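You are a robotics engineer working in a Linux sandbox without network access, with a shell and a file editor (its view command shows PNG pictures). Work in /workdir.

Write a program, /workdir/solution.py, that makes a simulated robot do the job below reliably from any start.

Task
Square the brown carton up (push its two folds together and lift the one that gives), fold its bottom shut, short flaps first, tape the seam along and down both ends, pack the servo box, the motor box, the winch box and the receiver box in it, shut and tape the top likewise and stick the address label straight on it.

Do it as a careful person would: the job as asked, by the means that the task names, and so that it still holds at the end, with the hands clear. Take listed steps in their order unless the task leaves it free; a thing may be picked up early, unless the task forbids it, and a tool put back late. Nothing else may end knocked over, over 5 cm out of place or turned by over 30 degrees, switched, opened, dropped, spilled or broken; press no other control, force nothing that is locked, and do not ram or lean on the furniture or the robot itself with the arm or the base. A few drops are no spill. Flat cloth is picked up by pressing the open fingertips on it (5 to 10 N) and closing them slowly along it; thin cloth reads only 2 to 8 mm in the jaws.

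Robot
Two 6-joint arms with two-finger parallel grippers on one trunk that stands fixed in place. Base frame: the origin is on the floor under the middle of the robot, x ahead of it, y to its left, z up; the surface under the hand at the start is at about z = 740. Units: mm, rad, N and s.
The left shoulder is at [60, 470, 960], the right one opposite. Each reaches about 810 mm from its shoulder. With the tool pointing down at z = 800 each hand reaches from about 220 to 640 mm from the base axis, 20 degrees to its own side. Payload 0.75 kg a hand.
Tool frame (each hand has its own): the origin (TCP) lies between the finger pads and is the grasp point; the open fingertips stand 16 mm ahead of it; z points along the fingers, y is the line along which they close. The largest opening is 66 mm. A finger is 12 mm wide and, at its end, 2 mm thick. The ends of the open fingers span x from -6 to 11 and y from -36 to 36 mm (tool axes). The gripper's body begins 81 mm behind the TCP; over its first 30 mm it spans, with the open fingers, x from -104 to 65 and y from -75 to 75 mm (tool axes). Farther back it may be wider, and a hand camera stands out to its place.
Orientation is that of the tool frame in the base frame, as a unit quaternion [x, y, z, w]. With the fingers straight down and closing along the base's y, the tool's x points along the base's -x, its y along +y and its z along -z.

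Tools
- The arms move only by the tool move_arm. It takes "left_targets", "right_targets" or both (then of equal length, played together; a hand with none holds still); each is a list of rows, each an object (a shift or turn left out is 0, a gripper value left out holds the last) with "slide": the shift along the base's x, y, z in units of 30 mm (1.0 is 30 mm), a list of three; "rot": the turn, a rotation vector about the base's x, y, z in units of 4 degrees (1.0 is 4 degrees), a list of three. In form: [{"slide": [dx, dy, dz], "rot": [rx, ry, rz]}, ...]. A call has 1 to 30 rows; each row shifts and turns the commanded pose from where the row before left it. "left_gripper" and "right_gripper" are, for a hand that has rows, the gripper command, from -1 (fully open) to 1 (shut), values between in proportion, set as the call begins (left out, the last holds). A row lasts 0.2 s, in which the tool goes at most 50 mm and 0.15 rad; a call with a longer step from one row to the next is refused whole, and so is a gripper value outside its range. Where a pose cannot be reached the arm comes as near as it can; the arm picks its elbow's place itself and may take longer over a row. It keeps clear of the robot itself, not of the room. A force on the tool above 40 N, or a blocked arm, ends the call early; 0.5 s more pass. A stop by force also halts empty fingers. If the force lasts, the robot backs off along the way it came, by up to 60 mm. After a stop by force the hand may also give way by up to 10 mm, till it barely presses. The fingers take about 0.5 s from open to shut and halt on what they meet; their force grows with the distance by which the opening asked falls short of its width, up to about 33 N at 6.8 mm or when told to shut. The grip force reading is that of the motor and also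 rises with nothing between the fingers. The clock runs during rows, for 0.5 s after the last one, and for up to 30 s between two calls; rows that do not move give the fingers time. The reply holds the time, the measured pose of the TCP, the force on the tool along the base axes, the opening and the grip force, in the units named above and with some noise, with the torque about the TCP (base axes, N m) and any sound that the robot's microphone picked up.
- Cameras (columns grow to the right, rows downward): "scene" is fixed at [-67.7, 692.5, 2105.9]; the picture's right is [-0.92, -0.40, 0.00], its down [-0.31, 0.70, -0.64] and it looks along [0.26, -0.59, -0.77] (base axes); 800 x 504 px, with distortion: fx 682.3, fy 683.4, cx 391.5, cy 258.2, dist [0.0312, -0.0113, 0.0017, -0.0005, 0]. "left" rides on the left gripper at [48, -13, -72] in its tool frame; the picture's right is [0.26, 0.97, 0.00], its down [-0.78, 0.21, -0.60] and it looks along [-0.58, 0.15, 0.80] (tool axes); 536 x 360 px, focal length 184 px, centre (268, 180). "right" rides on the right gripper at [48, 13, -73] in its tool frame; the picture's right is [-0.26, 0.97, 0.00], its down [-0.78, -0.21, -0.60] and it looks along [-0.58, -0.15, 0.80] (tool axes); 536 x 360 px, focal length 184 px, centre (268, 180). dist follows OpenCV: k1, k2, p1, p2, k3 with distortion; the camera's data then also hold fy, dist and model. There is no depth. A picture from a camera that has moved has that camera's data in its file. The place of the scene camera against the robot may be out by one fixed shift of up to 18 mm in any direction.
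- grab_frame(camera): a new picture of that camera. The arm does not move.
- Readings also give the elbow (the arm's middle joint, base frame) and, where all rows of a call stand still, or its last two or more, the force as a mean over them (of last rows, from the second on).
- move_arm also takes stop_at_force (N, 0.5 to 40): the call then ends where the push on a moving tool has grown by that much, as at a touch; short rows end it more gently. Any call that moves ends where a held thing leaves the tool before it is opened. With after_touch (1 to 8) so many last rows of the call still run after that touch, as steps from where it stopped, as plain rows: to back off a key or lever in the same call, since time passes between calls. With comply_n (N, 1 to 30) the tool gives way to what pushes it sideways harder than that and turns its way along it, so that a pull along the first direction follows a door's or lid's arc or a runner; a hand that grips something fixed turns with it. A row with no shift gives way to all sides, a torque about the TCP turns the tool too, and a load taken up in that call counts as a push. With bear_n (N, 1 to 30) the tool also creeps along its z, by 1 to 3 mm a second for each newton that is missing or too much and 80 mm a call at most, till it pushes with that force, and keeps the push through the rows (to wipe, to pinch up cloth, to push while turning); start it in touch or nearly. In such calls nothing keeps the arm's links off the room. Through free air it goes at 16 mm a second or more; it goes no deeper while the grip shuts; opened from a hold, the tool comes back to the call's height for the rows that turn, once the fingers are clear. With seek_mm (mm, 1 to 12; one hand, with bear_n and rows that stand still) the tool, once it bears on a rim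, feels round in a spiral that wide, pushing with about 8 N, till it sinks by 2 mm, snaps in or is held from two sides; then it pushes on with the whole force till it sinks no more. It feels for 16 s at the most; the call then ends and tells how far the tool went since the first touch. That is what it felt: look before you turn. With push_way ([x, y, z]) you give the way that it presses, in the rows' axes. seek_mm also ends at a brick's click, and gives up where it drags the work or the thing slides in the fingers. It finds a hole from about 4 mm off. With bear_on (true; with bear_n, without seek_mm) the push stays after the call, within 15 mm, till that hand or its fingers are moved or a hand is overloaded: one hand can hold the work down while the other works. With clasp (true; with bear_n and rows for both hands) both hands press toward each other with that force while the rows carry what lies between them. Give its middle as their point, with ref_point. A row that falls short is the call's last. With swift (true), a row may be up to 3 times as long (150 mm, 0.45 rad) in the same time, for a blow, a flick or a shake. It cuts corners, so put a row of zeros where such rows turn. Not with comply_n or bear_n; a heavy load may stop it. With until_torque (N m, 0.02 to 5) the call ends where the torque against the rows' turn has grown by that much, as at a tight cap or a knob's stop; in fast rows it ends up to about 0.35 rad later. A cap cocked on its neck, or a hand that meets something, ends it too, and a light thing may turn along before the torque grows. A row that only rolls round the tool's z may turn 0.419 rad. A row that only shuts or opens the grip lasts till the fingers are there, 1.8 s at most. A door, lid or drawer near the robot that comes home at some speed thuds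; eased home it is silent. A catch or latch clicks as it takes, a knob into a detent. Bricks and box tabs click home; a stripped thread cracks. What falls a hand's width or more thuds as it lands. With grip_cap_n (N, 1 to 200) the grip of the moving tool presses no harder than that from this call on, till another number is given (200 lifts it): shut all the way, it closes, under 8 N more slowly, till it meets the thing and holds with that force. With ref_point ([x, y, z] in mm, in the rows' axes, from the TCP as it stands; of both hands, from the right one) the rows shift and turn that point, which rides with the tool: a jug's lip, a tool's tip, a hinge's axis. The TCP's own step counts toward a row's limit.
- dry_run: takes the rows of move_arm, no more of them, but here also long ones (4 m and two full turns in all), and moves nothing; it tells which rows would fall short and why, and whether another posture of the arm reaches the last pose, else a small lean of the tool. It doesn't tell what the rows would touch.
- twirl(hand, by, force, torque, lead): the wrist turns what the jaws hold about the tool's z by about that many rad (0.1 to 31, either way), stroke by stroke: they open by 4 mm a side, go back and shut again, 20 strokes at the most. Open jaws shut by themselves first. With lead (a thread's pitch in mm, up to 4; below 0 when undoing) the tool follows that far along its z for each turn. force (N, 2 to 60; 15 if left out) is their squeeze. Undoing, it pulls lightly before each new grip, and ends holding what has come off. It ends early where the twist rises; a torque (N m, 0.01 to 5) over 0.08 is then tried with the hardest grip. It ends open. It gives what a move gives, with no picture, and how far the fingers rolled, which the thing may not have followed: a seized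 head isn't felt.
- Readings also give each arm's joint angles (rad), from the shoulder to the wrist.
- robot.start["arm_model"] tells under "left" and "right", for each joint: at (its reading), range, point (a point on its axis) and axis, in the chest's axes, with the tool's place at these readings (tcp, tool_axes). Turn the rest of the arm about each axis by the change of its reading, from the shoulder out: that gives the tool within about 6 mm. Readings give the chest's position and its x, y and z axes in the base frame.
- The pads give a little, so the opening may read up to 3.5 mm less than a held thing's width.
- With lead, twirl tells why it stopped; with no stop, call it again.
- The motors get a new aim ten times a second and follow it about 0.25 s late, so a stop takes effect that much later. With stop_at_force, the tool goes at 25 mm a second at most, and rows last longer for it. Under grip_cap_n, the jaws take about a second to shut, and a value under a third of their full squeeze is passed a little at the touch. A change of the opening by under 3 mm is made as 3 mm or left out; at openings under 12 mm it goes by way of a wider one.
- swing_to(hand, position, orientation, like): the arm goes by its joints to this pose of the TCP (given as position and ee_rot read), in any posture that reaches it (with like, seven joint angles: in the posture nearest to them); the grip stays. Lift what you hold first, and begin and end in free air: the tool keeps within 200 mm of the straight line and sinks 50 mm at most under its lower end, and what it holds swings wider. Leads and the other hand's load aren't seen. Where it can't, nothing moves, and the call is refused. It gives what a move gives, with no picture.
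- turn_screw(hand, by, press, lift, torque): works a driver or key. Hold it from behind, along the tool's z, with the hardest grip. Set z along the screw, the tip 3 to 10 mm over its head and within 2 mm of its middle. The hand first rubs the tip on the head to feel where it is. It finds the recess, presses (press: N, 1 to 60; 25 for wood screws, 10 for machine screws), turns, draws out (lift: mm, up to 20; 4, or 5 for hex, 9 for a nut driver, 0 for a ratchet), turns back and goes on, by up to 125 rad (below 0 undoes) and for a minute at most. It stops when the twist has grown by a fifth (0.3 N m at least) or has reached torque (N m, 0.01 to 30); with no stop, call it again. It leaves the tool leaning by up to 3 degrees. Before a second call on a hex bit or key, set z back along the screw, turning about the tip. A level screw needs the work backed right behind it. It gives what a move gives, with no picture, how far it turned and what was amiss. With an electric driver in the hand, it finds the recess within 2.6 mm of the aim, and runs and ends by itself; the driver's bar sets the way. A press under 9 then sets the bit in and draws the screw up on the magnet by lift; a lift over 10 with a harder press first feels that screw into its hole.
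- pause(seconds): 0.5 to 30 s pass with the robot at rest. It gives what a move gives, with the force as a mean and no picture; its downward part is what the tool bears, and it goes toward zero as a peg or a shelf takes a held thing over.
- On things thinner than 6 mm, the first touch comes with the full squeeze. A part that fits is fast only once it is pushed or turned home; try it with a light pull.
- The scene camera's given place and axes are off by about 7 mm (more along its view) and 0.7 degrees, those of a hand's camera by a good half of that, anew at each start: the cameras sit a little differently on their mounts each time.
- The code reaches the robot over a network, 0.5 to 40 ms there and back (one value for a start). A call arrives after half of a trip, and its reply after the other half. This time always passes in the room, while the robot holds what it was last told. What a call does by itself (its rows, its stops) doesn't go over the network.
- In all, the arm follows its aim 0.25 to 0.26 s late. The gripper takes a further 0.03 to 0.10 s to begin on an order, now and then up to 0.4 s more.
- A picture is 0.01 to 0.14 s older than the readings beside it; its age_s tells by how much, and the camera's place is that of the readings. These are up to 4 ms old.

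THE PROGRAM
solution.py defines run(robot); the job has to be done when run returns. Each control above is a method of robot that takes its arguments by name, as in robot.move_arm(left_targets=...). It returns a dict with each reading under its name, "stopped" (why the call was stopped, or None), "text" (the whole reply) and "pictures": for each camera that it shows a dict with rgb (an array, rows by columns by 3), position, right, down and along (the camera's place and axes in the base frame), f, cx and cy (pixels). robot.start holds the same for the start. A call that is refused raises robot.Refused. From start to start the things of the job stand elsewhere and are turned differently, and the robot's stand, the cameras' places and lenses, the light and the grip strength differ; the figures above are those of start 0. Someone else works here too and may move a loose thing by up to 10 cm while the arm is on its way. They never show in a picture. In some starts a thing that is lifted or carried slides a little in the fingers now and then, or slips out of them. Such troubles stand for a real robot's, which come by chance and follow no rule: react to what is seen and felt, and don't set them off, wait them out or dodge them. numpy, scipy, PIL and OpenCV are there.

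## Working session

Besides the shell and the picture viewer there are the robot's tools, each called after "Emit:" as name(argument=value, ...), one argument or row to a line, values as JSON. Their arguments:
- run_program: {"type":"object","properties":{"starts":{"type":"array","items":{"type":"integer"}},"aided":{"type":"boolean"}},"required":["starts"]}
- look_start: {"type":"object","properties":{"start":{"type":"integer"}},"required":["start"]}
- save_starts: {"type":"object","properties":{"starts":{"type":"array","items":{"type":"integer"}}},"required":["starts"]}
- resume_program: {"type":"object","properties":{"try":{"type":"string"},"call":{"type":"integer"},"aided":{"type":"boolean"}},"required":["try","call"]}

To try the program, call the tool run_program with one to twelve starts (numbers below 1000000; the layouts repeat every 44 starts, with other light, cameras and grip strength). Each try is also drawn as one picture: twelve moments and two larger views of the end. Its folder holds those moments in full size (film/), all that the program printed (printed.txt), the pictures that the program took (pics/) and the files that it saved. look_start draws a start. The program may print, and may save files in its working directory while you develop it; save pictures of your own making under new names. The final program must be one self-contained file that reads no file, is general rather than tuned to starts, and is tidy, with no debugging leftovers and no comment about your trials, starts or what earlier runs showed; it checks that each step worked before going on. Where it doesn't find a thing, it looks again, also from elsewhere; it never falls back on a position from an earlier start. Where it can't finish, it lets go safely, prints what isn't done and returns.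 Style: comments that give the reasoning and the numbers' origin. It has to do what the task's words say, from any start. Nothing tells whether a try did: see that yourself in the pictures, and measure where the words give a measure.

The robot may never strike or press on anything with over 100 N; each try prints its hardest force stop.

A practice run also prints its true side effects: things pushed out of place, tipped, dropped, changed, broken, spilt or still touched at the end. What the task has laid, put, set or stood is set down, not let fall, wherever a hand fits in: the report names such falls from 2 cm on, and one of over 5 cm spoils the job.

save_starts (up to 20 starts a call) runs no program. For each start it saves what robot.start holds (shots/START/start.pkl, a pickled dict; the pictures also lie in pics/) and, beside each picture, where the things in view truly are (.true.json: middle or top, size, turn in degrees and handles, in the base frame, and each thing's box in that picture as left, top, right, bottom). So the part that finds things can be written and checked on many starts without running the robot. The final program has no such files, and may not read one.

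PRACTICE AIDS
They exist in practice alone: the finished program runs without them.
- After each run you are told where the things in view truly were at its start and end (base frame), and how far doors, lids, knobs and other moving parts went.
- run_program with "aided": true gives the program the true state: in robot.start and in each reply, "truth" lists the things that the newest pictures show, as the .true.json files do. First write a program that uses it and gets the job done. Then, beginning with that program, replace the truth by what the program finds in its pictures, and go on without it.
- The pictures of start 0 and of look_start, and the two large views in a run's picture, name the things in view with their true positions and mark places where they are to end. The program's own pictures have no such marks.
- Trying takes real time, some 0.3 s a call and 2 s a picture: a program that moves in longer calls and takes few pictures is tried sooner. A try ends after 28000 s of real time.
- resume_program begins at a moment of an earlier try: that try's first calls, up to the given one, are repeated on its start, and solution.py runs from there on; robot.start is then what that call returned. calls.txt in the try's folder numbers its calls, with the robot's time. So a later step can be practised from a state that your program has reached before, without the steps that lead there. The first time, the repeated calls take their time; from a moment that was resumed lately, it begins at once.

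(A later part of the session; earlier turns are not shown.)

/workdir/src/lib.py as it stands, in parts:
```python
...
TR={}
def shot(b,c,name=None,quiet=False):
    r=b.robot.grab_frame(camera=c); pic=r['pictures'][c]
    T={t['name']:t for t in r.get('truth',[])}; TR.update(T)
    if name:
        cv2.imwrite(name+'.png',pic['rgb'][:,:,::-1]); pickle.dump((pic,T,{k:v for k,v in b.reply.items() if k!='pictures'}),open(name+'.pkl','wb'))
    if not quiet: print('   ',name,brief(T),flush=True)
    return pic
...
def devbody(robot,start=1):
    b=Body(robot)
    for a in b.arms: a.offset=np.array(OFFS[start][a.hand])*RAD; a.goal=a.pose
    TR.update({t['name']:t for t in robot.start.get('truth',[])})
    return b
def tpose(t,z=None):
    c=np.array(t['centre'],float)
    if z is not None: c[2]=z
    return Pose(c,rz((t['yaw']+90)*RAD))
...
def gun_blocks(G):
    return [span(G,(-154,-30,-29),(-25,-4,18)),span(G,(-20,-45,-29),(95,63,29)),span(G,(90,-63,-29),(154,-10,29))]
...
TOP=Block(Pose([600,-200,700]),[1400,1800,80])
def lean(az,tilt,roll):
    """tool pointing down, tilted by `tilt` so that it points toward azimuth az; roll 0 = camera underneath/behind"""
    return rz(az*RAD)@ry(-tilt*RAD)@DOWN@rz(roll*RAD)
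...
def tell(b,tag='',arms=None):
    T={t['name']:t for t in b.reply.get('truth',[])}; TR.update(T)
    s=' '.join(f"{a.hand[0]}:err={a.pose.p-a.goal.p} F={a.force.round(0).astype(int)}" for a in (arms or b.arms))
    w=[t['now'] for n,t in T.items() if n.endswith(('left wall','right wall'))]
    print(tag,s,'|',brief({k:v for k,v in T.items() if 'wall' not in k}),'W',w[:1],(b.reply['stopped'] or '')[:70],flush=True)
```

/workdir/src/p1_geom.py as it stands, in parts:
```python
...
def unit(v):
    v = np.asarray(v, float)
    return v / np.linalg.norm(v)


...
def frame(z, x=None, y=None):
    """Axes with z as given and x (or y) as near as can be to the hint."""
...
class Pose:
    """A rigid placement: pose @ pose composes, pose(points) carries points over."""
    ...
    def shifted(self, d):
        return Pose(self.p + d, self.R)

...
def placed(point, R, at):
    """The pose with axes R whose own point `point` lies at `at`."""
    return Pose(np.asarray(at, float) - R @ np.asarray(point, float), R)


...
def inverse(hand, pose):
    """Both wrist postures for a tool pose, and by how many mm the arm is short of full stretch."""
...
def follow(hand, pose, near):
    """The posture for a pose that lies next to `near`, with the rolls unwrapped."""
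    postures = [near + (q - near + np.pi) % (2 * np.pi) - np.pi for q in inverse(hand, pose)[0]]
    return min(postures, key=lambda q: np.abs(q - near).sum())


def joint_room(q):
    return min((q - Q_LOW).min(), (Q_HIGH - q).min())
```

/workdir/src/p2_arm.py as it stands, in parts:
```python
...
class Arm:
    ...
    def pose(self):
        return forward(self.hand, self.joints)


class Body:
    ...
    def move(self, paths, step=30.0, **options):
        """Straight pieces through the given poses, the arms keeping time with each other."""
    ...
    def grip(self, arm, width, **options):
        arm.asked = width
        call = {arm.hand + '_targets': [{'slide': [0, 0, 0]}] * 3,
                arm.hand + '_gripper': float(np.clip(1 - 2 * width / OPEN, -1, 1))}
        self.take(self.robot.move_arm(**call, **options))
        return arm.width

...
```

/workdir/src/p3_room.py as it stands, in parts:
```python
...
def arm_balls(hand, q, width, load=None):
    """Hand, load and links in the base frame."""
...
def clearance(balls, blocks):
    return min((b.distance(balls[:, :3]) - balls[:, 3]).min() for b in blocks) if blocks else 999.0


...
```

```bash
cd /workdir; cat src/p3_room.py; cat src/lib.py; cat mont.py
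```

```text
# ---------------------------------------------------------------- what is in the way

class Block:
    """A box: pose of its middle and its half sizes."""

    def __init__(self, pose, size):
        self.pose, self.half = pose, np.asarray(size, float) / 2

    def distance(self, points):
        d = np.abs(self.pose.local(points)) - self.half
        return np.linalg.norm(np.maximum(d, 0), axis=-1) + np.minimum(d.max(-1), 0)


def span(pose, low, high):
    """The block between two corners given in `pose`."""
    low, high = np.asarray(low, float), np.asarray(high, float)
    return Block(pose @ Pose((low + high) / 2), np.abs(high - low))


def hand_balls(width):
    """The gripper as balls (x, y, z, radius) in the tool frame, from its data and its pictures."""
    balls = []
    for s in (1, -1):
        for z, half_x, r, gap in ((14.5, 4, 1.5, 0), (8, 5, 3, 0), (-3, 7, 4.5, 1), (-14, 8, 6.5, 2),
                                  (-27, 10, 9, 3), (-42, 14, 11, 4), (-56, 17, 11, 5), (-70, 14, 11, 5)):
            balls += [(2 + x, s * (width / 2 + gap + r), z, r) for x in (-half_x, half_x)]
    balls += [(x, y, -91, 13) for x in (-12, 12) for y in np.linspace(-64, 64, 7)]       # rail
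    balls += [(52, y, -82, 15) for y in (-12, 12)]                                       # camera
    balls += [(-45, 0, -128, 14)] + [(x, y, z, 17) for x, z in ((-70, -128), (-88, -118)) for y in (-9, 9)]
    balls += [(0, 0, z, 30) for z in (-125, -160, -195)]                                 # wrist
    return np.array(balls, float)


def arm_balls(hand, q, width, load=None):
    """Hand, load and links in the base frame."""
    tool, elbow, wrist = chain(hand, q)
    own = hand_balls(width) if load is None else np.vstack([hand_balls(width), load])
    t = np.linspace(0.1, 1, 7)[:, None]
    links = np.vstack([wrist + t * (elbow - wrist), elbow + t[:5] * (shoulder(hand) - elbow)])
    return np.vstack([np.column_stack([tool(own[:, :3]), own[:, 3]]),
                      np.column_stack([links, np.full(len(links), 42.0)])])


def clearance(balls, blocks):
    return min((b.distance(balls[:, :3]) - balls[:, 3]).min() for b in blocks) if blocks else 999.0


def apart(a, b):
    return (np.linalg.norm(a[:, None, :3] - b[None, :, :3], axis=2) - a[:, None, 3] - b[None, :, 3]).min()


# ---------------------------------------------------------------- the carton

# Sizes between the creases, measured on the pictures. The carton's frame has its origin in the
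# middle of the front wall's outer face; x runs from the bottom to the top, y along the wall to the
# left, z toward the back wall. Lying flat or squared up, its axes are about the robot's.
LONG, WIDE, HIGH, FLAP, CARD = 240.0, 170.0, 101.0, 85.0, 3.5
WALLS = ('front', 'left', 'back', 'right')


def carton_plates(shear=np.pi / 2, folds=None):
    """Walls and flaps as name: (pose, length, height) in the carton's frame.

    A plate's y runs along its crease from the pose's origin, x away from it, z into the carton.
    `shear` is the angle between front and left wall, `folds` how far each flap is folded in.
    """
    up = vec(0, -np.cos(shear), np.sin(shear)) * WIDE
    corners = [vec(0, -LONG / 2, CARD / 2), vec(0, LONG / 2, CARD / 2)]
    corners += [corners[1] + up, corners[0] + up]
    plates = {}
    for k, wall in enumerate(WALLS):
        a, b = corners[k], corners[(k + 1) % 4]
        length = np.linalg.norm(b - a)
        middle = Pose((a + b) / 2, frame(np.cross(X, b - a), x=X))
        plates[wall] = middle @ Pose((-HIGH / 2, 0, 0)), length, HIGH
        crease = HIGH / 2 - (CARD if k % 2 else 0)
        for end, R in (('top', np.eye(3)), ('bottom', rz(np.pi))):
            fold = (folds or {}).get((wall, end), 0.0)
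            plates[wall, end] = (middle @ Pose(R @ vec(crease, 0, 0), R @ ry(-fold)),
                                 length - (8 if k % 2 else 3), FLAP)
    return plates


def carton_blocks(pose, shear=np.pi / 2, folds=None, without=()):
    return [span(pose @ p, (0, -length / 2, -CARD / 2), (height, length / 2, CARD / 2))
            for name, (p, length, height) in carton_plates(shear, folds).items() if name not in without]
# development loader: all parts in one namespace
import glob as _g, os as _o, pickle, time, sys
for _f in sorted(_g.glob('/workdir/src/p[0-9]*.py')):
    exec(compile(open(_f).read(), _f, 'exec'), globals())
np.set_printoptions(precision=1, suppress=True, linewidth=170)
OFFS={1:{'right':[-0.83,1.17,-1.28,1.17,2.34,-2.11],'left':[-1.23,-0.33,-0.03,2.79,0.33,0.36]},
      5:{'right':[-0.73,-1.26,1.22,2.45,-1.4,1.3],'left':[0.54,0.81,-0.94,-2.27,0.45,-0.82]}}
def load(f): return pickle.load(open(f,'rb'))
def say(b,arm,tag=''):
    p=arm.pose
    print(f"t={b.reply['time_s']} {tag} {arm.hand[0]} p={p.p} err={p.p-arm.goal.p} {turn_of(p.R@arm.goal.R.T)/RAD} F={arm.force} w={arm.width} {b.reply['stopped'] or ''}",flush=True)
    for l in b.reply['text'].split('\n'):
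        if not l.startswith(('left','right','chest','time_s')): print('   >>',l)
TR={}
def shot(b,c,name=None,quiet=False):
    r=b.robot.grab_frame(camera=c); pic=r['pictures'][c]
    T={t['name']:t for t in r.get('truth',[])}; TR.update(T)
    if name:
        cv2.imwrite(name+'.png',pic['rgb'][:,:,::-1]); pickle.dump((pic,T,{k:v for k,v in b.reply.items() if k!='pictures'}),open(name+'.pkl','wb'))
    if not quiet: print('   ',name,brief(T),flush=True)
    return pic
def brief(T):
    s=''
    for n,t in T.items():
        if n in('brown carton','red tape gun'): s+=f"{n[-6:]} {[int(x) for x in t['centre']]} y{t['yaw']:.0f} t{t['tilt']} | "
    for n,t in sorted(T.items(),key=lambda kv:kv[0].split()[::-1]):
        if 'now' in t: s+=''.join(w[0] for w in n.split()[2:]).upper()+f"={t['now']:.0f} "
    return s
def devbody(robot,start=1):
    b=Body(robot)
    for a in b.arms: a.offset=np.array(OFFS[start][a.hand])*RAD; a.goal=a.pose
    TR.update({t['name']:t for t in robot.start.get('truth',[])})
    return b
def tpose(t,z=None):
    c=np.array(t['centre'],float)
    if z is not None: c[2]=z
    return Pose(c,rz((t['yaw']+90)*RAD))
FIX={1:{'label feeder':dict(centre=[545,82,777],size=[120,118,75],yaw=-90),'leaflet':dict(centre=[730,-218,873],size=[420,193,265],yaw=-90),
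        'red tape gun':dict(centre=[467,-516,769],size=[307,125,58],yaw=4)}}
def gun_blocks(G):
    return [span(G,(-154,-30,-29),(-25,-4,18)),span(G,(-20,-45,-29),(95,63,29)),span(G,(90,-63,-29),(154,-10,29))]
def room(start=1,gun=True):
    T=dict(FIX[start]); T.update(TR); B=[]
    for n in ['goods board','servo box','motor box','winch box','receiver box','address label','label feeder']:
        t=T[n]; B.append(Block(tpose(t),np.array(t['size'])[[1,0,2]]+[0,0,.5]))
    L=tpose(T['leaflet'],740)
    B.append(span(L@Pose((-96,0,0),ry(27*RAD)),(0,-210,0),(150,210,300)))
    if gun: t=T['red tape gun']; B+=gun_blocks(Pose(t['centre'],rz(t['yaw']*RAD)))
    return B
TOP=Block(Pose([600,-200,700]),[1400,1800,80])
def lean(az,tilt,roll):
    """tool pointing down, tilted by `tilt` so that it points toward azimuth az; roll 0 = camera underneath/behind"""
    return rz(az*RAD)@ry(-tilt*RAD)@DOWN@rz(roll*RAD)
def rank(hand,cands,blocks,width,n=5,cap=15):
    out=[]
    for key,poses in cands:
        for k in (0,1):
            q=inverse(hand,poses[0])[0][k]; c=99; jr=9; re=999
            for P in poses:
                q=follow(hand,P,q); re=min(re,inverse(hand,P)[1]); jr=min(jr,joint_room(q))
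                if re<8 or jr<.1: break
                B=arm_balls(hand,q,width); c=min(c,clearance(B,blocks),clearance(B[B[:,3]>5],[TOP]))
            else: out.append((round(c,1),key,k,round(re),round(jr,2)))
    out.sort(key=lambda o:-o[0]); return out[:n]
def tell(b,tag='',arms=None):
    T={t['name']:t for t in b.reply.get('truth',[])}; TR.update(T)
    s=' '.join(f"{a.hand[0]}:err={a.pose.p-a.goal.p} F={a.force.round(0).astype(int)}" for a in (arms or b.arms))
    w=[t['now'] for n,t in T.items() if n.endswith(('left wall','right wall'))]
    print(tag,s,'|',brief({k:v for k,v in T.items() if 'wall' not in k}),'W',w[:1],(b.reply['stopped'] or '')[:70],flush=True)
import sys,cv2,numpy as np
# usage: mont.py out cols scale files...
out,cols,sc=sys.argv[1],int(sys.argv[2]),float(sys.argv[3])
ims=[]
for f in sys.argv[4:]:
    crop=None;rot=False
    if f.endswith('@r'): f=f[:-2];rot=True
    if ':' in f: f,c=f.split(':'); crop=[int(x) for x in c.split(',')]
    m=cv2.imread(f)
    if crop: m=m[crop[1]:crop[3],crop[0]:crop[2]]
    if rot: m=m[::-1,::-1]
    m=cv2.resize(m,None,fx=sc,fy=sc,interpolation=cv2.INTER_CUBIC if sc>1 else cv2.INTER_AREA)
    cv2.putText(m,f.split('/')[-1][:-4],(4,14),0,0.5,(0,255,255),1)
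    ims.append(m)
H=max(m.shape[0] for m in ims);W=max(m.shape[1] for m in ims)
rows=(len(ims)+cols-1)//cols
O=np.zeros((rows*H,cols*W,3),np.uint8)
for i,m in enumerate(ims): O[(i//cols)*H:(i//cols)*H+m.shape[0],(i%cols)*W:(i%cols)*W+m.shape[1]]=m
cv2.imwrite(out,O)
```

```bash
cd /workdir; ls runs/010_start1 runs/010_start1/film runs/010_start1/pics; cat runs/010_start1/calls.txt; cat runs/010_start1/printed.txt; ls start0/pics; cat shots/1/pics/*scene*.true.json | head -c 5000
```

```text
runs/010_start1:
a0.pkl
a0.png
a1.pkl
a1.png
a2.pkl
a2.png
a3.pkl
a3.png
calls.txt
film
film.png
pics
printed.txt
solution.py

runs/010_start1/film:
00_0s.png
01_6s.png
02_6s.png
03_11s.png
04_15s.png
05_21s.png
06_21s.png
07_21s.png
08_26s.png
09_26s.png
10_26s.png
11_26s.png

runs/010_start1/pics:
000_left.json
000_left.png
000_right.json
000_right.png
000_scene.json
000_scene.png
019_scene.json
019_scene.png
026_scene.json
026_scene.png
027_right.json
027_right.png
034_scene.json
034_scene.png
1 2.7 s move_arm
2 4.1 s move_arm
3 4.8 s move_arm
4 5.5 s move_arm
5 6.2 s move_arm
6 6.9 s move_arm
7 8.1 s move_arm
8 8.8 s move_arm
9 9.5 s move_arm
10 10.6 s move_arm
11 11.3 s move_arm
12 12.0 s move_arm
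13 12.8 s move_arm
14 13.5 s move_arm
15 14.6 s move_arm
16 15.3 s move_arm
17 15.3 s grab_frame
18 16.7 s move_arm
19 17.6 s move_arm
20 18.7 s move_arm
21 19.6 s move_arm
22 20.6 s move_arm
23 20.6 s grab_frame
24 20.6 s grab_frame
25 21.8 s move_arm
26 22.9 s move_arm
27 24.0 s move_arm
28 25.1 s move_arm
29 26.4 s move_arm
30 26.4 s grab_frame
    a0 carton [395, -148, 742] y-90 t0 | pe gun [467, -516, 769] y4 t0 | RBF=-0 BTF=0 FTF=0 LTF=0 BW=178 LW=2 RW=2 
y-288 l:err=[ 0.4 -0.5  2.4] F=[ 10 -12   6] r:err=[ 2.9 -3.1 -0.9] F=[ 8 -3 -6] | carton [394, -145, 742] y-90 t0 | pe gun [467, -516, 769] y4 t0 | RBF=-0 BTF=0 FTF=0 LTF=0  W [2.0] 
y-280 l:err=[-0.2  1.1  1.9] F=[ 8 -7  8] r:err=[-3.8 -9.2 -1.6] F=[  7 -11  -3] | carton [392, -143, 742] y-90 t0 | pe gun [467, -516, 769] y4 t0 | RBF=-0 BTF=0 FTF=0 LTF=0  W [2.0] 
y-272 l:err=[0.5 3.2 2.8] F=[ 4  0 12] r:err=[  2.9 -14.8   0. ] F=[ -5 -14   3] | carton [394, -141, 742] y-90 t0 | pe gun [467, -516, 769] y4 t0 | RBF=-0 BTF=0 FTF=0 LTF=0  W [2.0] 
y-265 l:err=[0.5 4.9 1.9] F=[ 4  2 14] r:err=[  2.  -19.7  -1.6] F=[ -8 -20   4] | carton [394, -139, 742] y-90 t0 | pe gun [467, -516, 769] y4 t0 | RBF=-0 BTF=0 FTF=0 LTF=0  W [2.0] 
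y-258 l:err=[1.7 6.3 2.5] F=[ 2  6 16] r:err=[  4.  -24.2  -0.9] F=[ -1 -25  -2] | carton [396, -137, 742] y-89 t0 | pe gun [467, -516, 769] y4 t0 | RBF=0 BTF=0 FTF=0 LTF=0  W [2.0] 
    a1 carton [396, -137, 742] y-89 t0 | pe gun [467, -516, 769] y4 t0 | RBF=0 BTF=0 FTF=0 LTF=0 BW=178 LW=2 RW=2 
    a2 carton [396, -137, 742] y-89 t0 | pe gun [467, -516, 769] y4 t0 | RBF=0 BTF=0 FTF=0 LTF=0 BW=178 LW=2 RW=2 
z10 l:err=[1.2 6.8 1.9] F=[ 3  4 15] r:err=[ -5.3 -21.2  -2.5] F=[  6 -19  -8] | carton [393, -136, 744] y-91 t1 | pe gun [467, -516, 769] y4 t0 | RBF=0 BTF=0 FTF=0 LTF=-0  W [2.0] 
z20 l:err=[2.1 7.6 1.9] F=[ 4  4 15] r:err=[  2.5 -21.7   0.6] F=[  1 -21  -6] | carton [395, -136, 748] y-90 t3 | pe gun [467, -516, 769] y4 t0 | RBF=0 BTF=0 FTF=0 LTF=-0  W [2.0] 
z30 l:err=[2.4 7.1 3.2] F=[ 3  5 16] r:err=[ -1.2 -21.5  -1.2] F=[  1 -22  -7] | carton [394, -135, 750] y-90 t4 | pe gun [467, -516, 769] y4 t0 | RBF=0 BTF=0 FTF=0 LTF=-0  W [2.0] 
z40 l:err=[2.4 7.1 3.2] F=[ 2  6 14] r:err=[  0.3 -19.6  -0.7] F=[ -2 -19  -5] | carton [394, -135, 742] y-90 t0 | pe gun [467, -516, 769] y4 t0 | RBF=0 BTF=0 FTF=0 LTF=-0  W [15.0] 
z55 l:err=[1.9 7.6 2.5] F=[ 2  5 15] r:err=[  2.1 -18.9   1.6] F=[ -3 -17  -4] | carton [395, -135, 742] y-90 t0 | pe gun [467, -516, 769] y4 t0 | RBF=0 BTF=0 FTF=0 LTF=-0  W [20.9] 
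    a3 carton [395, -135, 742] y-90 t0 | pe gun [467, -516, 769] y4 t0 | RBF=0 BTF=0 FTF=0 LTF=-0 BW=159 LW=21 RW=21 
000_left.json
000_left.png
000_right.json
000_right.png
000_scene.json
000_scene.png
{"time_s": 0.0, "things": [{"name": "brown carton", "centre": [395.0, -148.0, 742.0], "size": [240.0, 101.0, 4.0], "yaw": -90.0, "tilt": 0, "foot_top_z": [740.0, 743.0]}, {"name": "servo box", "centre": [289.0, 159.0, 765.0], "size": [66.0, 48.0, 32.0], "yaw": -96.0, "tilt": 0, "foot_top_z": [749.0, 781.0]}, {"name": "brown carton inside", "top": [350.0, -148.0, 828.0], "size": [228.0, 158.0], "yaw": -90.0}, {"name": "motor box", "centre": [279.0, 59.0, 769.0], "size": [68.0, 44.0, 40.0], "yaw": -96.0, "tilt": 0, "foot_top_z": [749.0, 789.0], "box": [320, 196, 346, 225]}, {"name": "winch box", "centre": [382.0, 149.0, 767.0], "size": [64.0, 46.0, 36.0], "yaw": -96.0, "tilt": 0, "foot_top_z": [749.0, 785.0], "box": [365, 153, 388, 179]}, {"name": "receiver box", "centre": [372.0, 50.0, 761.0], "size": [60.0, 44.0, 24.0], "yaw": -96.0, "tilt": 0, "foot_top_z": [749.0, 773.0], "box": [368, 183, 396, 217]}, {"name": "address label", "centre": [519.0, 82.0, 815.0], "size": [76.0, 114.0, 0.0], "yaw": -90.0, "tilt": 0, "foot_top_z": [814.0, 816.0], "box": [459, 144, 489, 166]}, {"name": "goods board", "centre": [331.0, 104.0, 744.0], "size": [200.0, 190.0, 9.0], "yaw": -96.0, "tilt": 0, "foot_top_z": [740.0, 749.0], "box": [308, 148, 410, 237]}, {"name": "brown carton back wall", "centre": [395.0, -318.0, 752.0], "moves": "turns", "axis": [-1.0, 0.0, 0.0], "pivot": [395.0, -438.0, 750.0], "now": 178.0, "shut_open": [90.0, 0.0], "box": [400, 304, 514, 467]}, {"name": "brown carton back bottom flap", "centre": [301.0, -318.0, 752.0], "handles": [[267.0, -357.0, 752.0]], "moves": "turns",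 "axis": [0.0, -1.0, 0.0], "pivot": [344.0, -318.0, 752.0], "now": 0.0, "shut_open": [90.0, 0.0], "box": [350, 320, 444, 480]}, {"name": "brown carton left wall", "centre": [395.0, -113.0, 749.0], "moves": "turns", "axis": [-1.0, 0.0, 0.0], "pivot": [395.0, -198.0, 750.0], "now": 2.0, "shut_open": [90.0, 0.0], "box": [378, 229, 458, 317]}, {"name": "brown carton front bottom flap", "centre": [301.0, -148.0, 742.0], "handles": [[266.0, -109.0, 742.0]], "moves": "turns", "axis": [0.0, 1.0, 0.0], "pivot": [344.0, -148.0, 742.0], "now": 0.0, "shut_open": [90.0, 0.0], "box": [331, 252, 400, 372]}, {"name": "brown carton left bottom flap", "centre": [305.0, -113.0, 749.0], "handles": [[270.0, -140.0, 750.0]], "moves": "turns", "axis": [0.0, -1.0, 0.03], "pivot": [348.0, -113.0, 749.0], "now": 0.0, "shut_open": [90.0, 0.0], "box": [333, 241, 403, 329]}, {"name": "brown carton right wall", "centre": [395.0, -353.0, 745.0], "moves": "turns", "axis": [-1.0, 0.0, 0.0], "pivot": [395.0, -268.0, 743.0], "now": 2.0, "shut_open": [90.0, 0.0], "box": [447, 449, 511, 467]}, {"name": "brown carton right bottom flap", "centre": [305.0, -353.0, 745.0], "handles": [[270.0, -326.0, 744.0]], "moves": "turns", "axis": [0.0, 1.0, -0.03], "pivot": [348.0, -353.0, 745.0], "now": -0.0, "shut_open": [90.0, 0.0], "box": [387, 464, 444, 480]}, {"name": "brown carton back top flap", "centre": [489.0, -318.0, 752.0], "handles": [[524.0, -318.0, 752.0]], "moves": "turns", "axis": [0.0, 1.0, 0.0], "pivot": [446.0, -318.0, 752.0], "now": 0.0, "shut_open": [90.0, 0.0], "box": [461, 294, 569, 446]}]}
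```

View /workdir/start0/pics/000_scene.png

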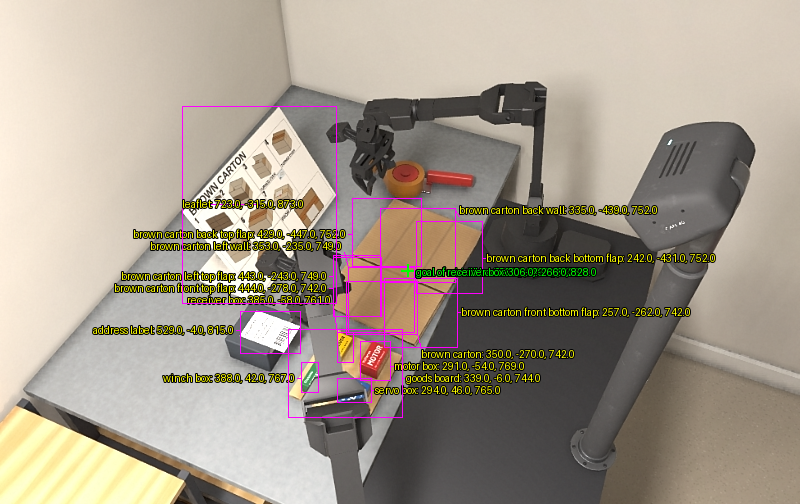

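```bash
cd /workdir; cat > solution.py <<'EOF'
import sys; sys.path.insert(0,'/workdir/src')
from lib import *
def run(robot):
    b=devbody(robot); L,Rt=b.left,b.right
    C=tpose(TR['brown carton'],740)
    RL=lean(-75,35,270); pl=lambda y,z: placed([2,0,16],RL,C([30,y,z]))
    RR=lean(90,10,90)
    pr=lambda y,z: placed([2,0,16],RR,C([15,y,z]))
    b.move({L:[pl(135,150)],Rt:[pr(-305,120)]},grips={L:0,Rt:0})
    b.go(L,pl(128,30),within=2); b.go(Rt,pr(-303,30),within=2)
    b.go(L,pl(125,1),within=2,step=10); b.go(Rt,pr(-301,2),within=2,step=10)
    b.go(Rt,pr(-258,2),step=4,press=[Rt]); tell(b,'push')
    b.go(Rt,*[pr(-260+z*z/340,z) for z in (10,20,30,40,55)],step=4,press=[Rt]); tell(b,'z55')
    for th in (30,40,50):
        b.go(Rt,pr(-107-170*np.cos(th*RAD),170*np.sin(th*RAD)-10),step=6,press=[Rt]); tell(b,f'th{th}')
    shot(b,'scene','a1')
    b.go(L,placed([2,0,16],lean(-75,55,270),C([30,131,3])),step=8,press=[L])
    for th in (60,70,80,90,100):
        b.go(Rt,pr(-113-170*np.cos(th*RAD),170*np.sin(th*RAD)-15),step=6,press=[Rt]); tell(b,f'th{th}')
    shot(b,'scene','a2')
    for th in (90,80,70,60):
        b.go(Rt,pr(-120-170*np.cos(th*RAD),155),step=6); tell(b,f'back{th}')
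    b.robot.pause(seconds=5)
    shot(b,'scene','a3')
EOF
```

```text
(no output)
```

Emit:
run_program(
  starts=[1],
  aided=true,
)

```text
start 1: the program ran to its end; ended at 46 s after 35 calls; force stops 1, the hardest at 40 N; side effects: none; picture: runs/011_start1/film.png
truly, at the start (base frame, mm): brown carton middle [395.0, -148.0, 742.0], turned -90.0 degrees; servo box middle [289.0, 159.0, 765.0], turned -96.0 degrees; brown carton inside top [350.0, -148.0, 828.0], turned -90.0 degrees; motor box middle [279.0, 59.0, 769.0], turned -96.0 degrees; winch box middle [382.0, 149.0, 767.0], turned -96.0 degrees; receiver box middle [372.0, 50.0, 761.0], turned -96.0 degrees; address label middle [519.0, 82.0, 815.0], turned -90.0 degrees; goods board middle [331.0, 104.0, 744.0], turned -96.0 degrees; brown carton back wall middle [395.0, -318.0, 752.0], turned to 178.0 degrees (shut 90.0, open 0.0); brown carton back bottom flap middle [301.0, -318.0, 752.0], turned to 0.0 degrees (shut 90.0, open 0.0); brown carton left wall middle [395.0, -113.0, 749.0], turned to 2.0 degrees (shut 90.0, open 0.0); brown carton front bottom flap middle [301.0, -148.0, 742.0], turned to 0.0 degrees (shut 90.0, open 0.0); brown carton left bottom flap middle [305.0, -113.0, 749.0], turned to 0.0 degrees (shut 90.0, open 0.0); brown carton right wall middle [395.0, -353.0, 745.0], turned to 2.0 degrees (shut 90.0, open 0.0); brown carton right bottom flap middle [305.0, -353.0, 745.0], turned to -0.0 degrees (shut 90.0, open 0.0); brown carton back top flap middle [489.0, -318.0, 752.0], turned to 0.0 degrees (shut 90.0, open 0.0)
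truly, at the end (base frame, mm): brown carton middle [395.0, -144.0, 742.0], turned -91.0 degrees; servo box middle [289.0, 161.0, 765.0], turned -94.0 degrees; brown carton inside top [350.0, -143.0, 828.0], turned -91.0 degrees; motor box middle [282.0, 61.0, 769.0], turned -94.0 degrees; winch box middle [382.0, 154.0, 767.0], turned -94.0 degrees; receiver box middle [373.0, 55.0, 761.0], turned -95.0 degrees; address label middle [519.0, 82.0, 815.0], turned -90.0 degrees; brown carton left wall middle [395.0, -82.0, 806.0], turned to 45.6 degrees (shut 90.0, open 0.0); brown carton back wall middle [394.0, -262.0, 867.0], turned to 134.4 degrees (shut 90.0, open 0.0); brown carton left top flap middle [485.0, -83.0, 806.0], turned to 0.0 degrees (shut 90.0, open 0.0); brown carton right wall middle [393.0, -324.0, 803.0], turned to 45.6 degrees (shut 90.0, open 0.0); brown carton back top flap middle [487.0, -263.0, 867.0], turned to 0.0 degrees (shut 90.0, open 0.0); brown carton right top flap middle [483.0, -325.0, 803.0], turned to 0.0 degrees (shut 90.0, open 0.0); goods board middle [332.0, 108.0, 744.0], turned -94.0 degrees; brown carton left bottom flap middle [305.0, -81.0, 806.0], turned to 0.0 degrees (shut 90.0, open 0.0); brown carton back bottom flap middle [300.0, -261.0, 867.0], turned to 0.0 degrees (shut 90.0, open 0.0)
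truly, parts that move: brown carton back wall turns from 90 (shut) to 0 (open) degrees: 178 at the start, 61.1 to 178 on the way, 134.4 at the end; brown carton back bottom flap turns from 90 (shut) to 0 (open) degrees: 0 at the start, 0 to 0 on the way, 0 at the end; brown carton left wall turns from 90 (shut) to 0 (open) degrees: 2 at the start, 2 to 118.9 on the way, 45.6 at the end; brown carton front bottom flap turns from 90 (shut) to 0 (open) degrees: 0 at the start, 0 to 0 on the way, 0 at the end; brown carton left bottom flap turns from 90 (shut) to 0 (open) degrees: 0 at the start, 0 to 0 on the way, 0 at the end; brown carton right wall turns from 90 (shut) to 0 (open) degrees: 2 at the start, 2 to 118.9 on the way, 45.6 at the end; brown carton right bottom flap turns from 90 (shut) to 0 (open) degrees: -0 at the start, -0 to -0 on the way, -0 at the end; brown carton back top flap turns from 90 (shut) to 0 (open) degrees: 0 at the start, 0 to 0 on the way, 0 at the end
[1.6 6.2 2.6] F=[ 5  3 12] r:err=[  4.7 -24.   -1. ] F=[  2 -23   0] | carton [396, -137, 742] y-89 t0 | pe gun [467, -516, 769] y4 t0 | RBF=-0 BTF=0 LTF=0 RTF=-0  W [2.0] 
z55 l:err=[1.9 7.6 2.5] F=[ 4  4 14] r:err=[  3.4 -18.4   2.4] F=[ -2 -17  -3] | carton [396, -135, 742] y-90 t0 | pe gun [467, -516, 769] y4 t0 | RBF=-0 BTF=0 LTF=0 RTF=0  W [21.2] 
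th30 l:err=[1.8 7.5 2.6] F=[ 2  5 13] r:err=[ 2.2 -9.6 -0.3] F=[ 0 -6 -7] | carton [395, -135, 744] y-90 t1 | pe gun [467, -516, 769] y4 t0 | RBF=-0 BTF=0 LTF=0 RTF=0  W [24.9] 
th40 l:err=[1.8 7.5 2.6] F=[ 3  3 14] r:err=[ 2.8 -9.6  1.4] F=[ 0 -8 -4] | carton [395, -136, 742] y-90 t0 | RBF=-0 BTF=0 FTF=0 LTF=0 RTF=0  W [37.8] 
th50 l:err=[2.2 7.4 2.7] F=[ 3  4 13] r:err=[ 4.2 -8.4  4.6] F=[ 0 -8 -1] | carton [396, -137, 742] y-90 t0 | LBF=0 RBF=-0 BTF=0 LTF=0 RTF=0  W [48.9] 
    a1 carton [396, -137, 742] y-90 t0 | LBF=0 RBF=-0 BTF=0 LTF=0 RTF=0 BW=131 LW=49 RW=49 
th60 l:err=[ 0.2  0.6 -0.4] F=[-2  2  2] r:err=[  2.2 -17.3   0. ] F=[-2 -9  2] | carton [395, -137, 742] y-90 t0 | LBF=0 RBF=-0 BTF=0 LTF=0 RTF=0  W [53.1] 
th70 l:err=[-0.2  0.8 -0.6] F=[-2  2  2] r:err=[  4.  -15.9   5.8] F=[-6 -8  5] | carton [396, -138, 742] y-90 t0 | LBF=0 RBF=-0 BTF=0 LTF=0 RTF=0  W [64.5] 
th80 l:err=[-0.2  0.8 -0.6] F=[0 2 2] r:err=[  3.5 -11.5  -3.5] F=[-7 -6  4] | carton [396, -138, 743] y-90 t0 | LBF=0 RBF=-0 FTF=1 LTF=0 RTF=0  W [78.2] 
th90 l:err=[ 1.4  1.7 -0. ] F=[-3  7  1] r:err=[  2.9 -17.2  -4.4] F=[-11 -13   4] | carton [396, -138, 743] y-90 t1 | LBF=0 RBF=-0 FTF=0 LTF=0 RTF=0  W [86.4] 
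th100 l:err=[ 3.9  4.1 -0.2] F=[-2  6  1] r:err=[  3.1 -16.1  -9.8] F=[ -8 -12   1] | carton [398, -192, 749] y-91 t3 | LBF=0 RBF=-0 LTF=0 RTF=0  W [118.8] 
    a2 carton [398, -192, 749] y-91 t3 | LBF=0 RBF=-0 LTF=0 RTF=0 BW=61 LW=119 RW=119 
back90 l:err=[ 1.   2.  -0.3] F=[-2  2  0] r:err=[ -1.7 -10.9 -10.9] F=[10  5 -1] | carton [395, -144, 742] y-90 t0 | LBF=0 RBF=-0 LTF=0 RTF=0  W [88.5] 
back80 l:err=[0.8 1.4 0.1] F=[-1  2  1] r:err=[-3.3 -3.6 -4.6] F=[11  4 -2] | carton [395, -144, 742] y-90 t0 | LBF=0 RBF=-0 LTF=0 RTF=0  W [80.3] 
back70 l:err=[0.8 1.4 0.1] F=[-1  2  0] r:err=[-5.6 -4.  -1.6] F=[11  3 -3] | carton [395, -144, 742] y-91 t0 | LBF=0 RBF=-0 BTF=0 LTF=0 RTF=0  W [69.0] 
back60 l:err=[0.8 1.4 0.1] F=[-2  1  0] r:err=[-6.  -3.4 -1.7] F=[ 7  2 -3] | carton [395, -144, 742] y-91 t0 | LBF=0 BTF=0 LTF=0 RTF=0  W [47.9] 
    a3 carton [395, -144, 742] y-91 t0 | BBF=0 LBF=0 BTF=0 LTF=0 RTF=0 BW=134 LW=46 RW=46
```

View /workdir/runs/011_start1/film.png

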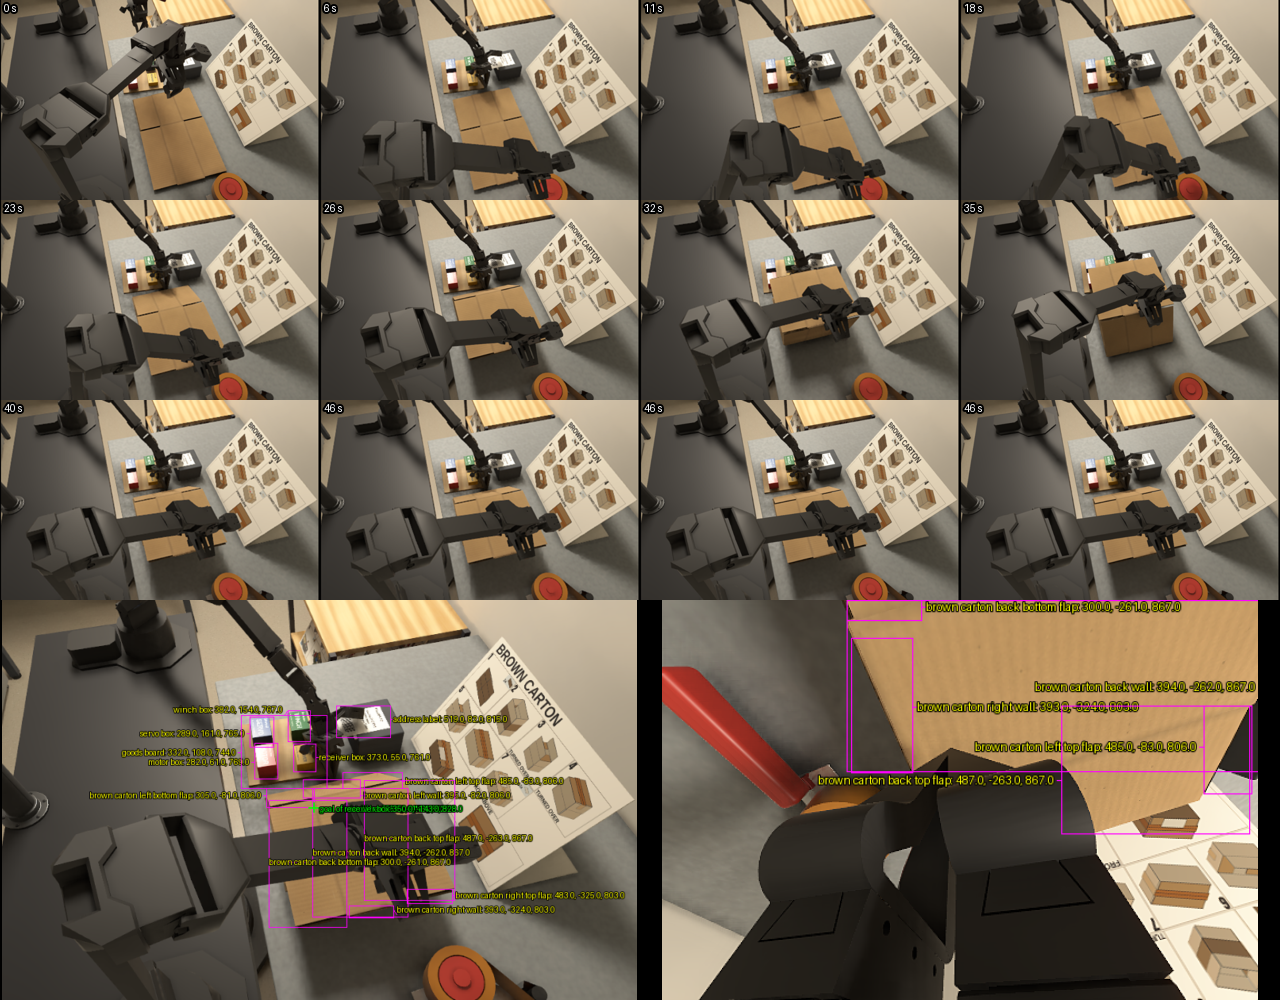

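```bash
cd /workdir
cat > solution.py <<'EOF'
import sys; sys.path.insert(0,'/workdir/src')
from lib import *
def lookpose(arm,at,eye,roll=0):
    # camera frame in tool
    s=SIDE[arm.hand]
    cR=np.column_stack([unit([0.26*s,0.97,0]),unit([-0.78,0.21*s,-0.6]),unit([-0.58,0.15*s,0.8])])
    cR=frame(cR[:,2],x=cR[:,0])
    cam=Pose([48,-13*s,-72.5],cR)
    W=Pose(eye,frame(np.array(at,float)-eye,y=-Z)@rz(roll*RAD))
    return W@cam.inv()
def run(robot):
    b=devbody(robot); L,Rt=b.left,b.right
    G=Pose([467,-516,769],rz(4*RAD))
    b.grip(Rt,66)
    views=[((125,-30,0),(100,-35,125)),((120,-30,0),(70,-100,105)),((110,-20,0),(60,40,120)),((-40,-15,0),(-70,-15,135)),((30,0,0),(0,-110,130))]
    for i,(at,eye) in enumerate(views):
        best=None
        for roll in range(0,360,15):
            P=lookpose(Rt,G(at),G(eye),roll)
            qs,re=inverse('right',P)
            q=follow('right',P,Rt.joints)
            c=clearance(arm_balls('right',q,66),gun_blocks(G)+[TOP])
            if re>10 and joint_room(q)>.15 and c>8:
                d=np.abs(q-Rt.joints).sum()
                if best is None or d<best[0]: best=(d,P,roll,c)
        if best is None: print(i,'none'); continue
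        P=best[1]
        b.go(Rt,Rt.pose.shifted([0,0,50]),P.shifted([0,0,50]),P,within=3)
        shot(b,'right',f'g{i}',True)
EOF
```

```text
(no output)
```

Emit:
run_program(
  starts=[1],
  aided=true,
)

```text
start 1: the program ran to its end; ended at 21 s after 18 calls; force stops 0; side effects: none; picture: runs/012_start1/film.png
truly, at the start (base frame, mm): brown carton middle [395.0, -148.0, 742.0], turned -90.0 degrees; servo box middle [289.0, 159.0, 765.0], turned -96.0 degrees; brown carton inside top [350.0, -148.0, 828.0], turned -90.0 degrees; motor box middle [279.0, 59.0, 769.0], turned -96.0 degrees; winch box middle [382.0, 149.0, 767.0], turned -96.0 degrees; receiver box middle [372.0, 50.0, 761.0], turned -96.0 degrees; address label middle [519.0, 82.0, 815.0], turned -90.0 degrees; goods board middle [331.0, 104.0, 744.0], turned -96.0 degrees; brown carton back wall middle [395.0, -318.0, 752.0], turned to 178.0 degrees (shut 90.0, open 0.0); brown carton back bottom flap middle [301.0, -318.0, 752.0], turned to 0.0 degrees (shut 90.0, open 0.0); brown carton left wall middle [395.0, -113.0, 749.0], turned to 2.0 degrees (shut 90.0, open 0.0); brown carton front bottom flap middle [301.0, -148.0, 742.0], turned to 0.0 degrees (shut 90.0, open 0.0); brown carton left bottom flap middle [305.0, -113.0, 749.0], turned to 0.0 degrees (shut 90.0, open 0.0); brown carton right wall middle [395.0, -353.0, 745.0], turned to 2.0 degrees (shut 90.0, open 0.0); brown carton right bottom flap middle [305.0, -353.0, 745.0], turned to -0.0 degrees (shut 90.0, open 0.0); brown carton back top flap middle [489.0, -318.0, 752.0], turned to 0.0 degrees (shut 90.0, open 0.0)
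truly, at the end (base frame, mm): brown carton middle [395.0, -148.0, 742.0], turned -90.0 degrees; servo box middle [289.0, 159.0, 765.0], turned -96.0 degrees; brown carton inside top [350.0, -148.0, 828.0], turned -90.0 degrees; motor box middle [279.0, 59.0, 769.0], turned -96.0 degrees; winch box middle [382.0, 149.0, 767.0], turned -96.0 degrees; receiver box middle [372.0, 50.0, 761.0], turned -96.0 degrees; address label middle [519.0, 82.0, 815.0], turned -90.0 degrees; red tape gun middle [467.0, -516.0, 769.0], turned 4.0 degrees; brown carton right top flap middle [485.0, -353.0, 745.0], turned to -0.0 degrees (shut 90.0, open 0.0); brown carton right wall middle [395.0, -353.0, 745.0], turned to 2.0 degrees (shut 90.0, open 0.0); brown carton back top flap middle [489.0, -318.0, 752.0], turned to 0.0 degrees (shut 90.0, open 0.0); goods board middle [331.0, 104.0, 744.0], turned -96.0 degrees; brown carton back wall middle [395.0, -318.0, 752.0], turned to 178.0 degrees (shut 90.0, open 0.0); brown carton right bottom flap middle [305.0, -353.0, 745.0], turned to -0.0 degrees (shut 90.0, open 0.0); brown carton back bottom flap middle [301.0, -318.0, 752.0], turned to 0.0 degrees (shut 90.0, open 0.0); label feeder middle [545.0, 82.0, 777.0], turned -90.0 degrees
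truly, parts that move: brown carton back wall turns from 90 (shut) to 0 (open) degrees: 178 at the start, 178 to 178 on the way, 178 at the end; brown carton back bottom flap turns from 90 (shut) to 0 (open) degrees: 0 at the start, 0 to 0 on the way, 0 at the end; brown carton left wall turns from 90 (shut) to 0 (open) degrees: 2 at the start, 2 to 2 on the way, 2 at the end; brown carton front bottom flap turns from 90 (shut) to 0 (open) degrees: 0 at the start, 0 to 0 on the way, 0 at the end; brown carton left bottom flap turns from 90 (shut) to 0 (open) degrees: 0 at the start, 0 to 0 on the way, 0 at the end; brown carton right wall turns from 90 (shut) to 0 (open) degrees: 2 at the start, 2 to 2 on the way, 2 at the end; brown carton right bottom flap turns from 90 (shut) to 0 (open) degrees: -0 at the start, -0 to -0 on the way, -0 at the end; brown carton back top flap turns from 90 (shut) to 0 (open) degrees: 0 at the start, 0 to 0 on the way, 0 at the end
0 none
```

```bash
cd /workdir; python3 mont.py v/m.png 2 1.6 runs/012_start1/g1.png runs/012_start1/g2.png runs/012_start1/g3.png runs/012_start1/g4.png
```

```text
(no output)
```

View /workdir/v/m.png

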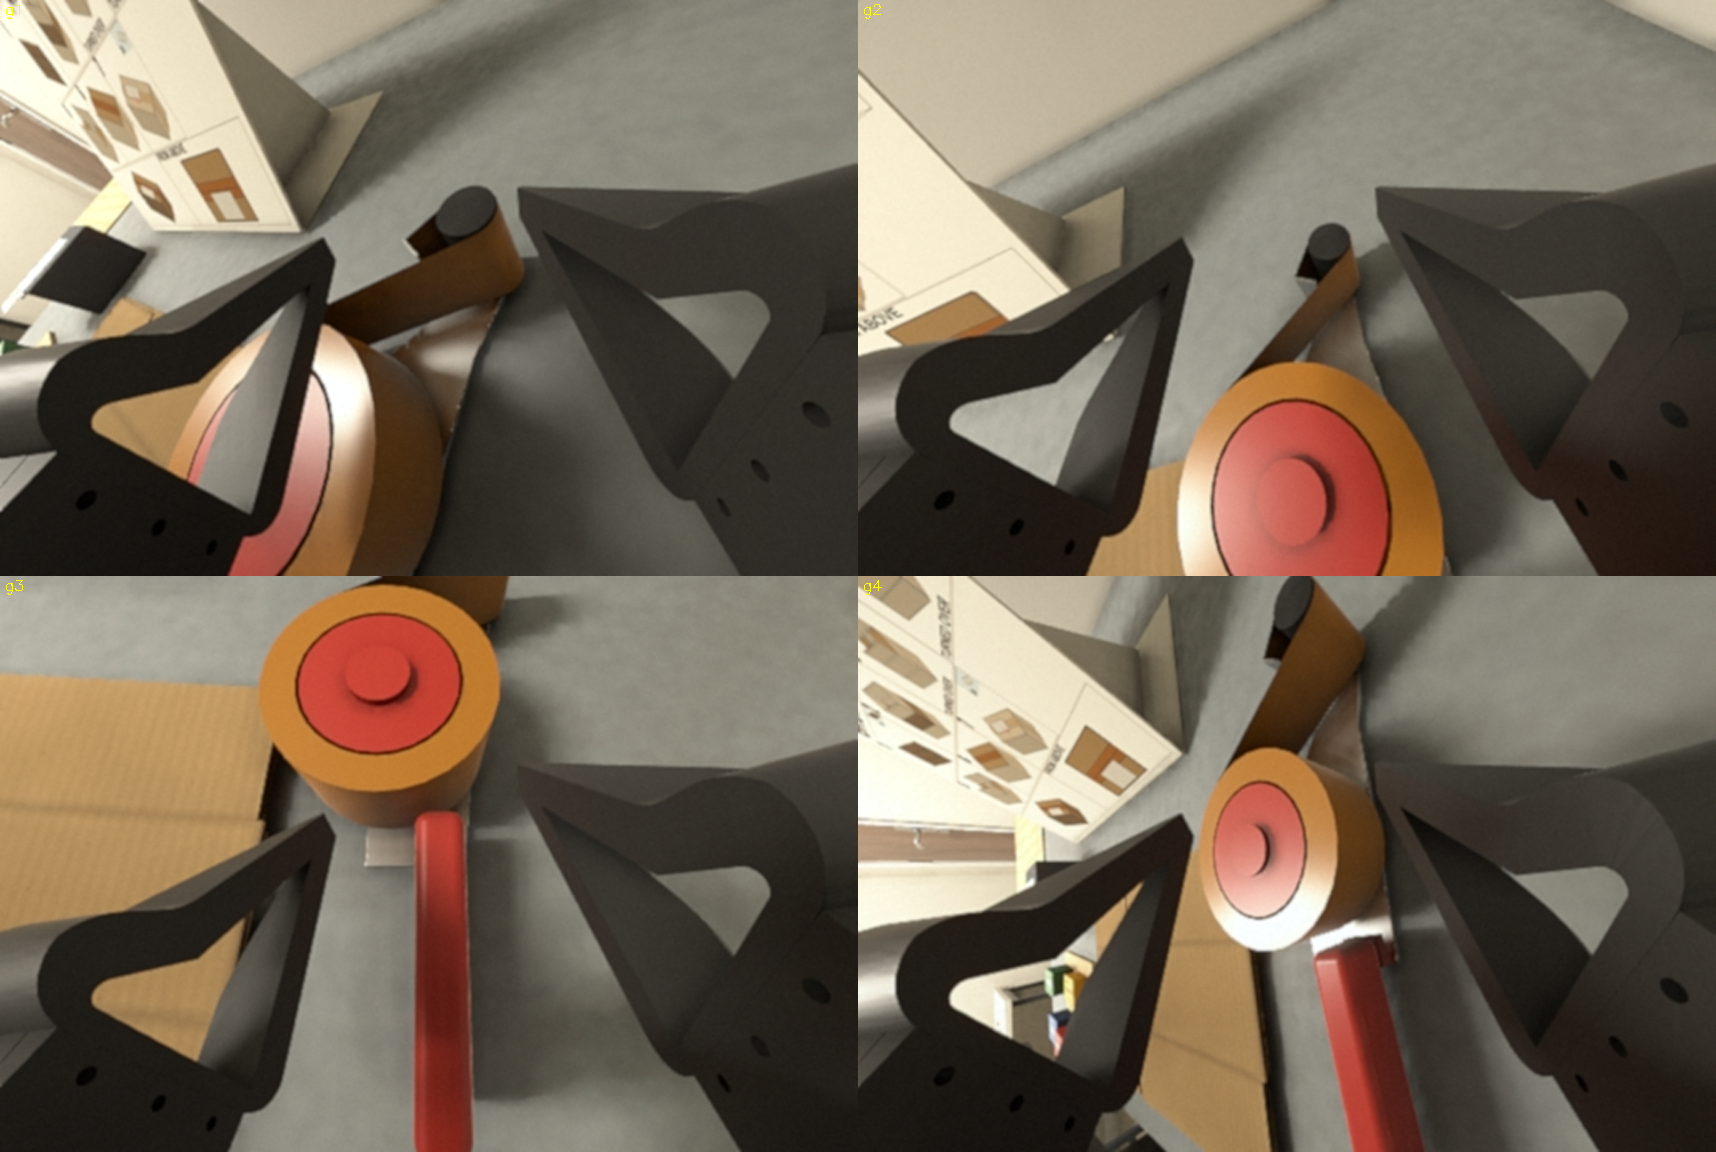

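```bash
cd /workdir; python3 mont.py v/m.png 3 4.5 runs/012_start1/g1.png:230,100,350,230 runs/012_start1/g2.png:230,120,350,250 runs/012_start1/g4.png:220,0,340,130; ls runs/00[2-9]*/*.png | head -80
```

```text
runs/003_start18/film.png
runs/004_start18/film.png
runs/004_start18/gun0.png
runs/004_start18/gun1.png
runs/004_start18/gun2.png
runs/004_start18/gun3.png
runs/004_start18/gun4.png
runs/004_start18/leaf0.png
runs/004_start18/leaf1.png
runs/004_start18/leaf2.png
runs/004_start18/leaf3.png
runs/004_start18/sc.png
runs/005_start18/film.png
runs/005_start18/g0.png
runs/005_start18/g1.png
runs/005_start18/g2.png
runs/005_start18/g2r.png
runs/005_start18/g3.png
runs/005_start18/h0.png
runs/005_start18/h1.png
runs/005_start18/h2.png
runs/005_start18/h3.png
runs/006_start1/c_left_00.png
runs/006_start1/c_left_01.png
runs/006_start1/c_left_02.png
runs/006_start1/c_left_03.png
runs/006_start1/c_left_04.png
runs/006_start1/c_left_05.png
runs/006_start1/c_left_06.png
runs/006_start1/c_left_07.png
runs/006_start1/c_left_08.png
runs/006_start1/c_left_09.png
runs/006_start1/c_left_10.png
runs/006_start1/c_left_11.png
runs/006_start1/c_left_12.png
runs/006_start1/c_left_13.png
runs/006_start1/c_left_14.png
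runs/006_start1/c_left_15.png
runs/006_start1/c_left_16.png
runs/006_start1/c_left_17.png
runs/006_start1/c_left_18.png
runs/006_start1/c_left_19.png
runs/006_start1/c_left_20.png
runs/006_start1/c_left_21.png
runs/006_start1/c_left_22.png
runs/006_start1/c_left_23.png
runs/006_start1/c_right_00.png
runs/006_start1/c_right_01.png
runs/006_start1/c_right_02.png
runs/006_start1/c_right_03.png
runs/006_start1/c_right_04.png
runs/006_start1/c_right_05.png
runs/006_start1/c_right_06.png
runs/006_start1/c_right_07.png
runs/006_start1/c_right_08.png
runs/006_start1/c_right_09.png
runs/006_start1/c_right_10.png
runs/006_start1/c_right_11.png
runs/006_start1/c_right_12.png
runs/006_start1/c_right_13.png
runs/006_start1/c_right_14.png
runs/006_start1/c_right_15.png
runs/006_start1/c_right_16.png
runs/006_start1/c_right_17.png
runs/006_start1/c_right_18.png
runs/006_start1/c_right_19.png
runs/006_start1/c_right_20.png
runs/006_start1/c_right_21.png
runs/006_start1/c_right_22.png
runs/006_start1/c_right_23.png
runs/006_start1/film.png
runs/006_start1/sc.png
runs/006_start5/c_left_00.png
runs/006_start5/c_left_01.png
runs/006_start5/c_left_02.png
runs/006_start5/c_left_03.png
runs/006_start5/c_left_04.png
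runs/006_start5/c_left_05.png
runs/006_start5/c_left_06.png
runs/006_start5/c_left_07.png
```

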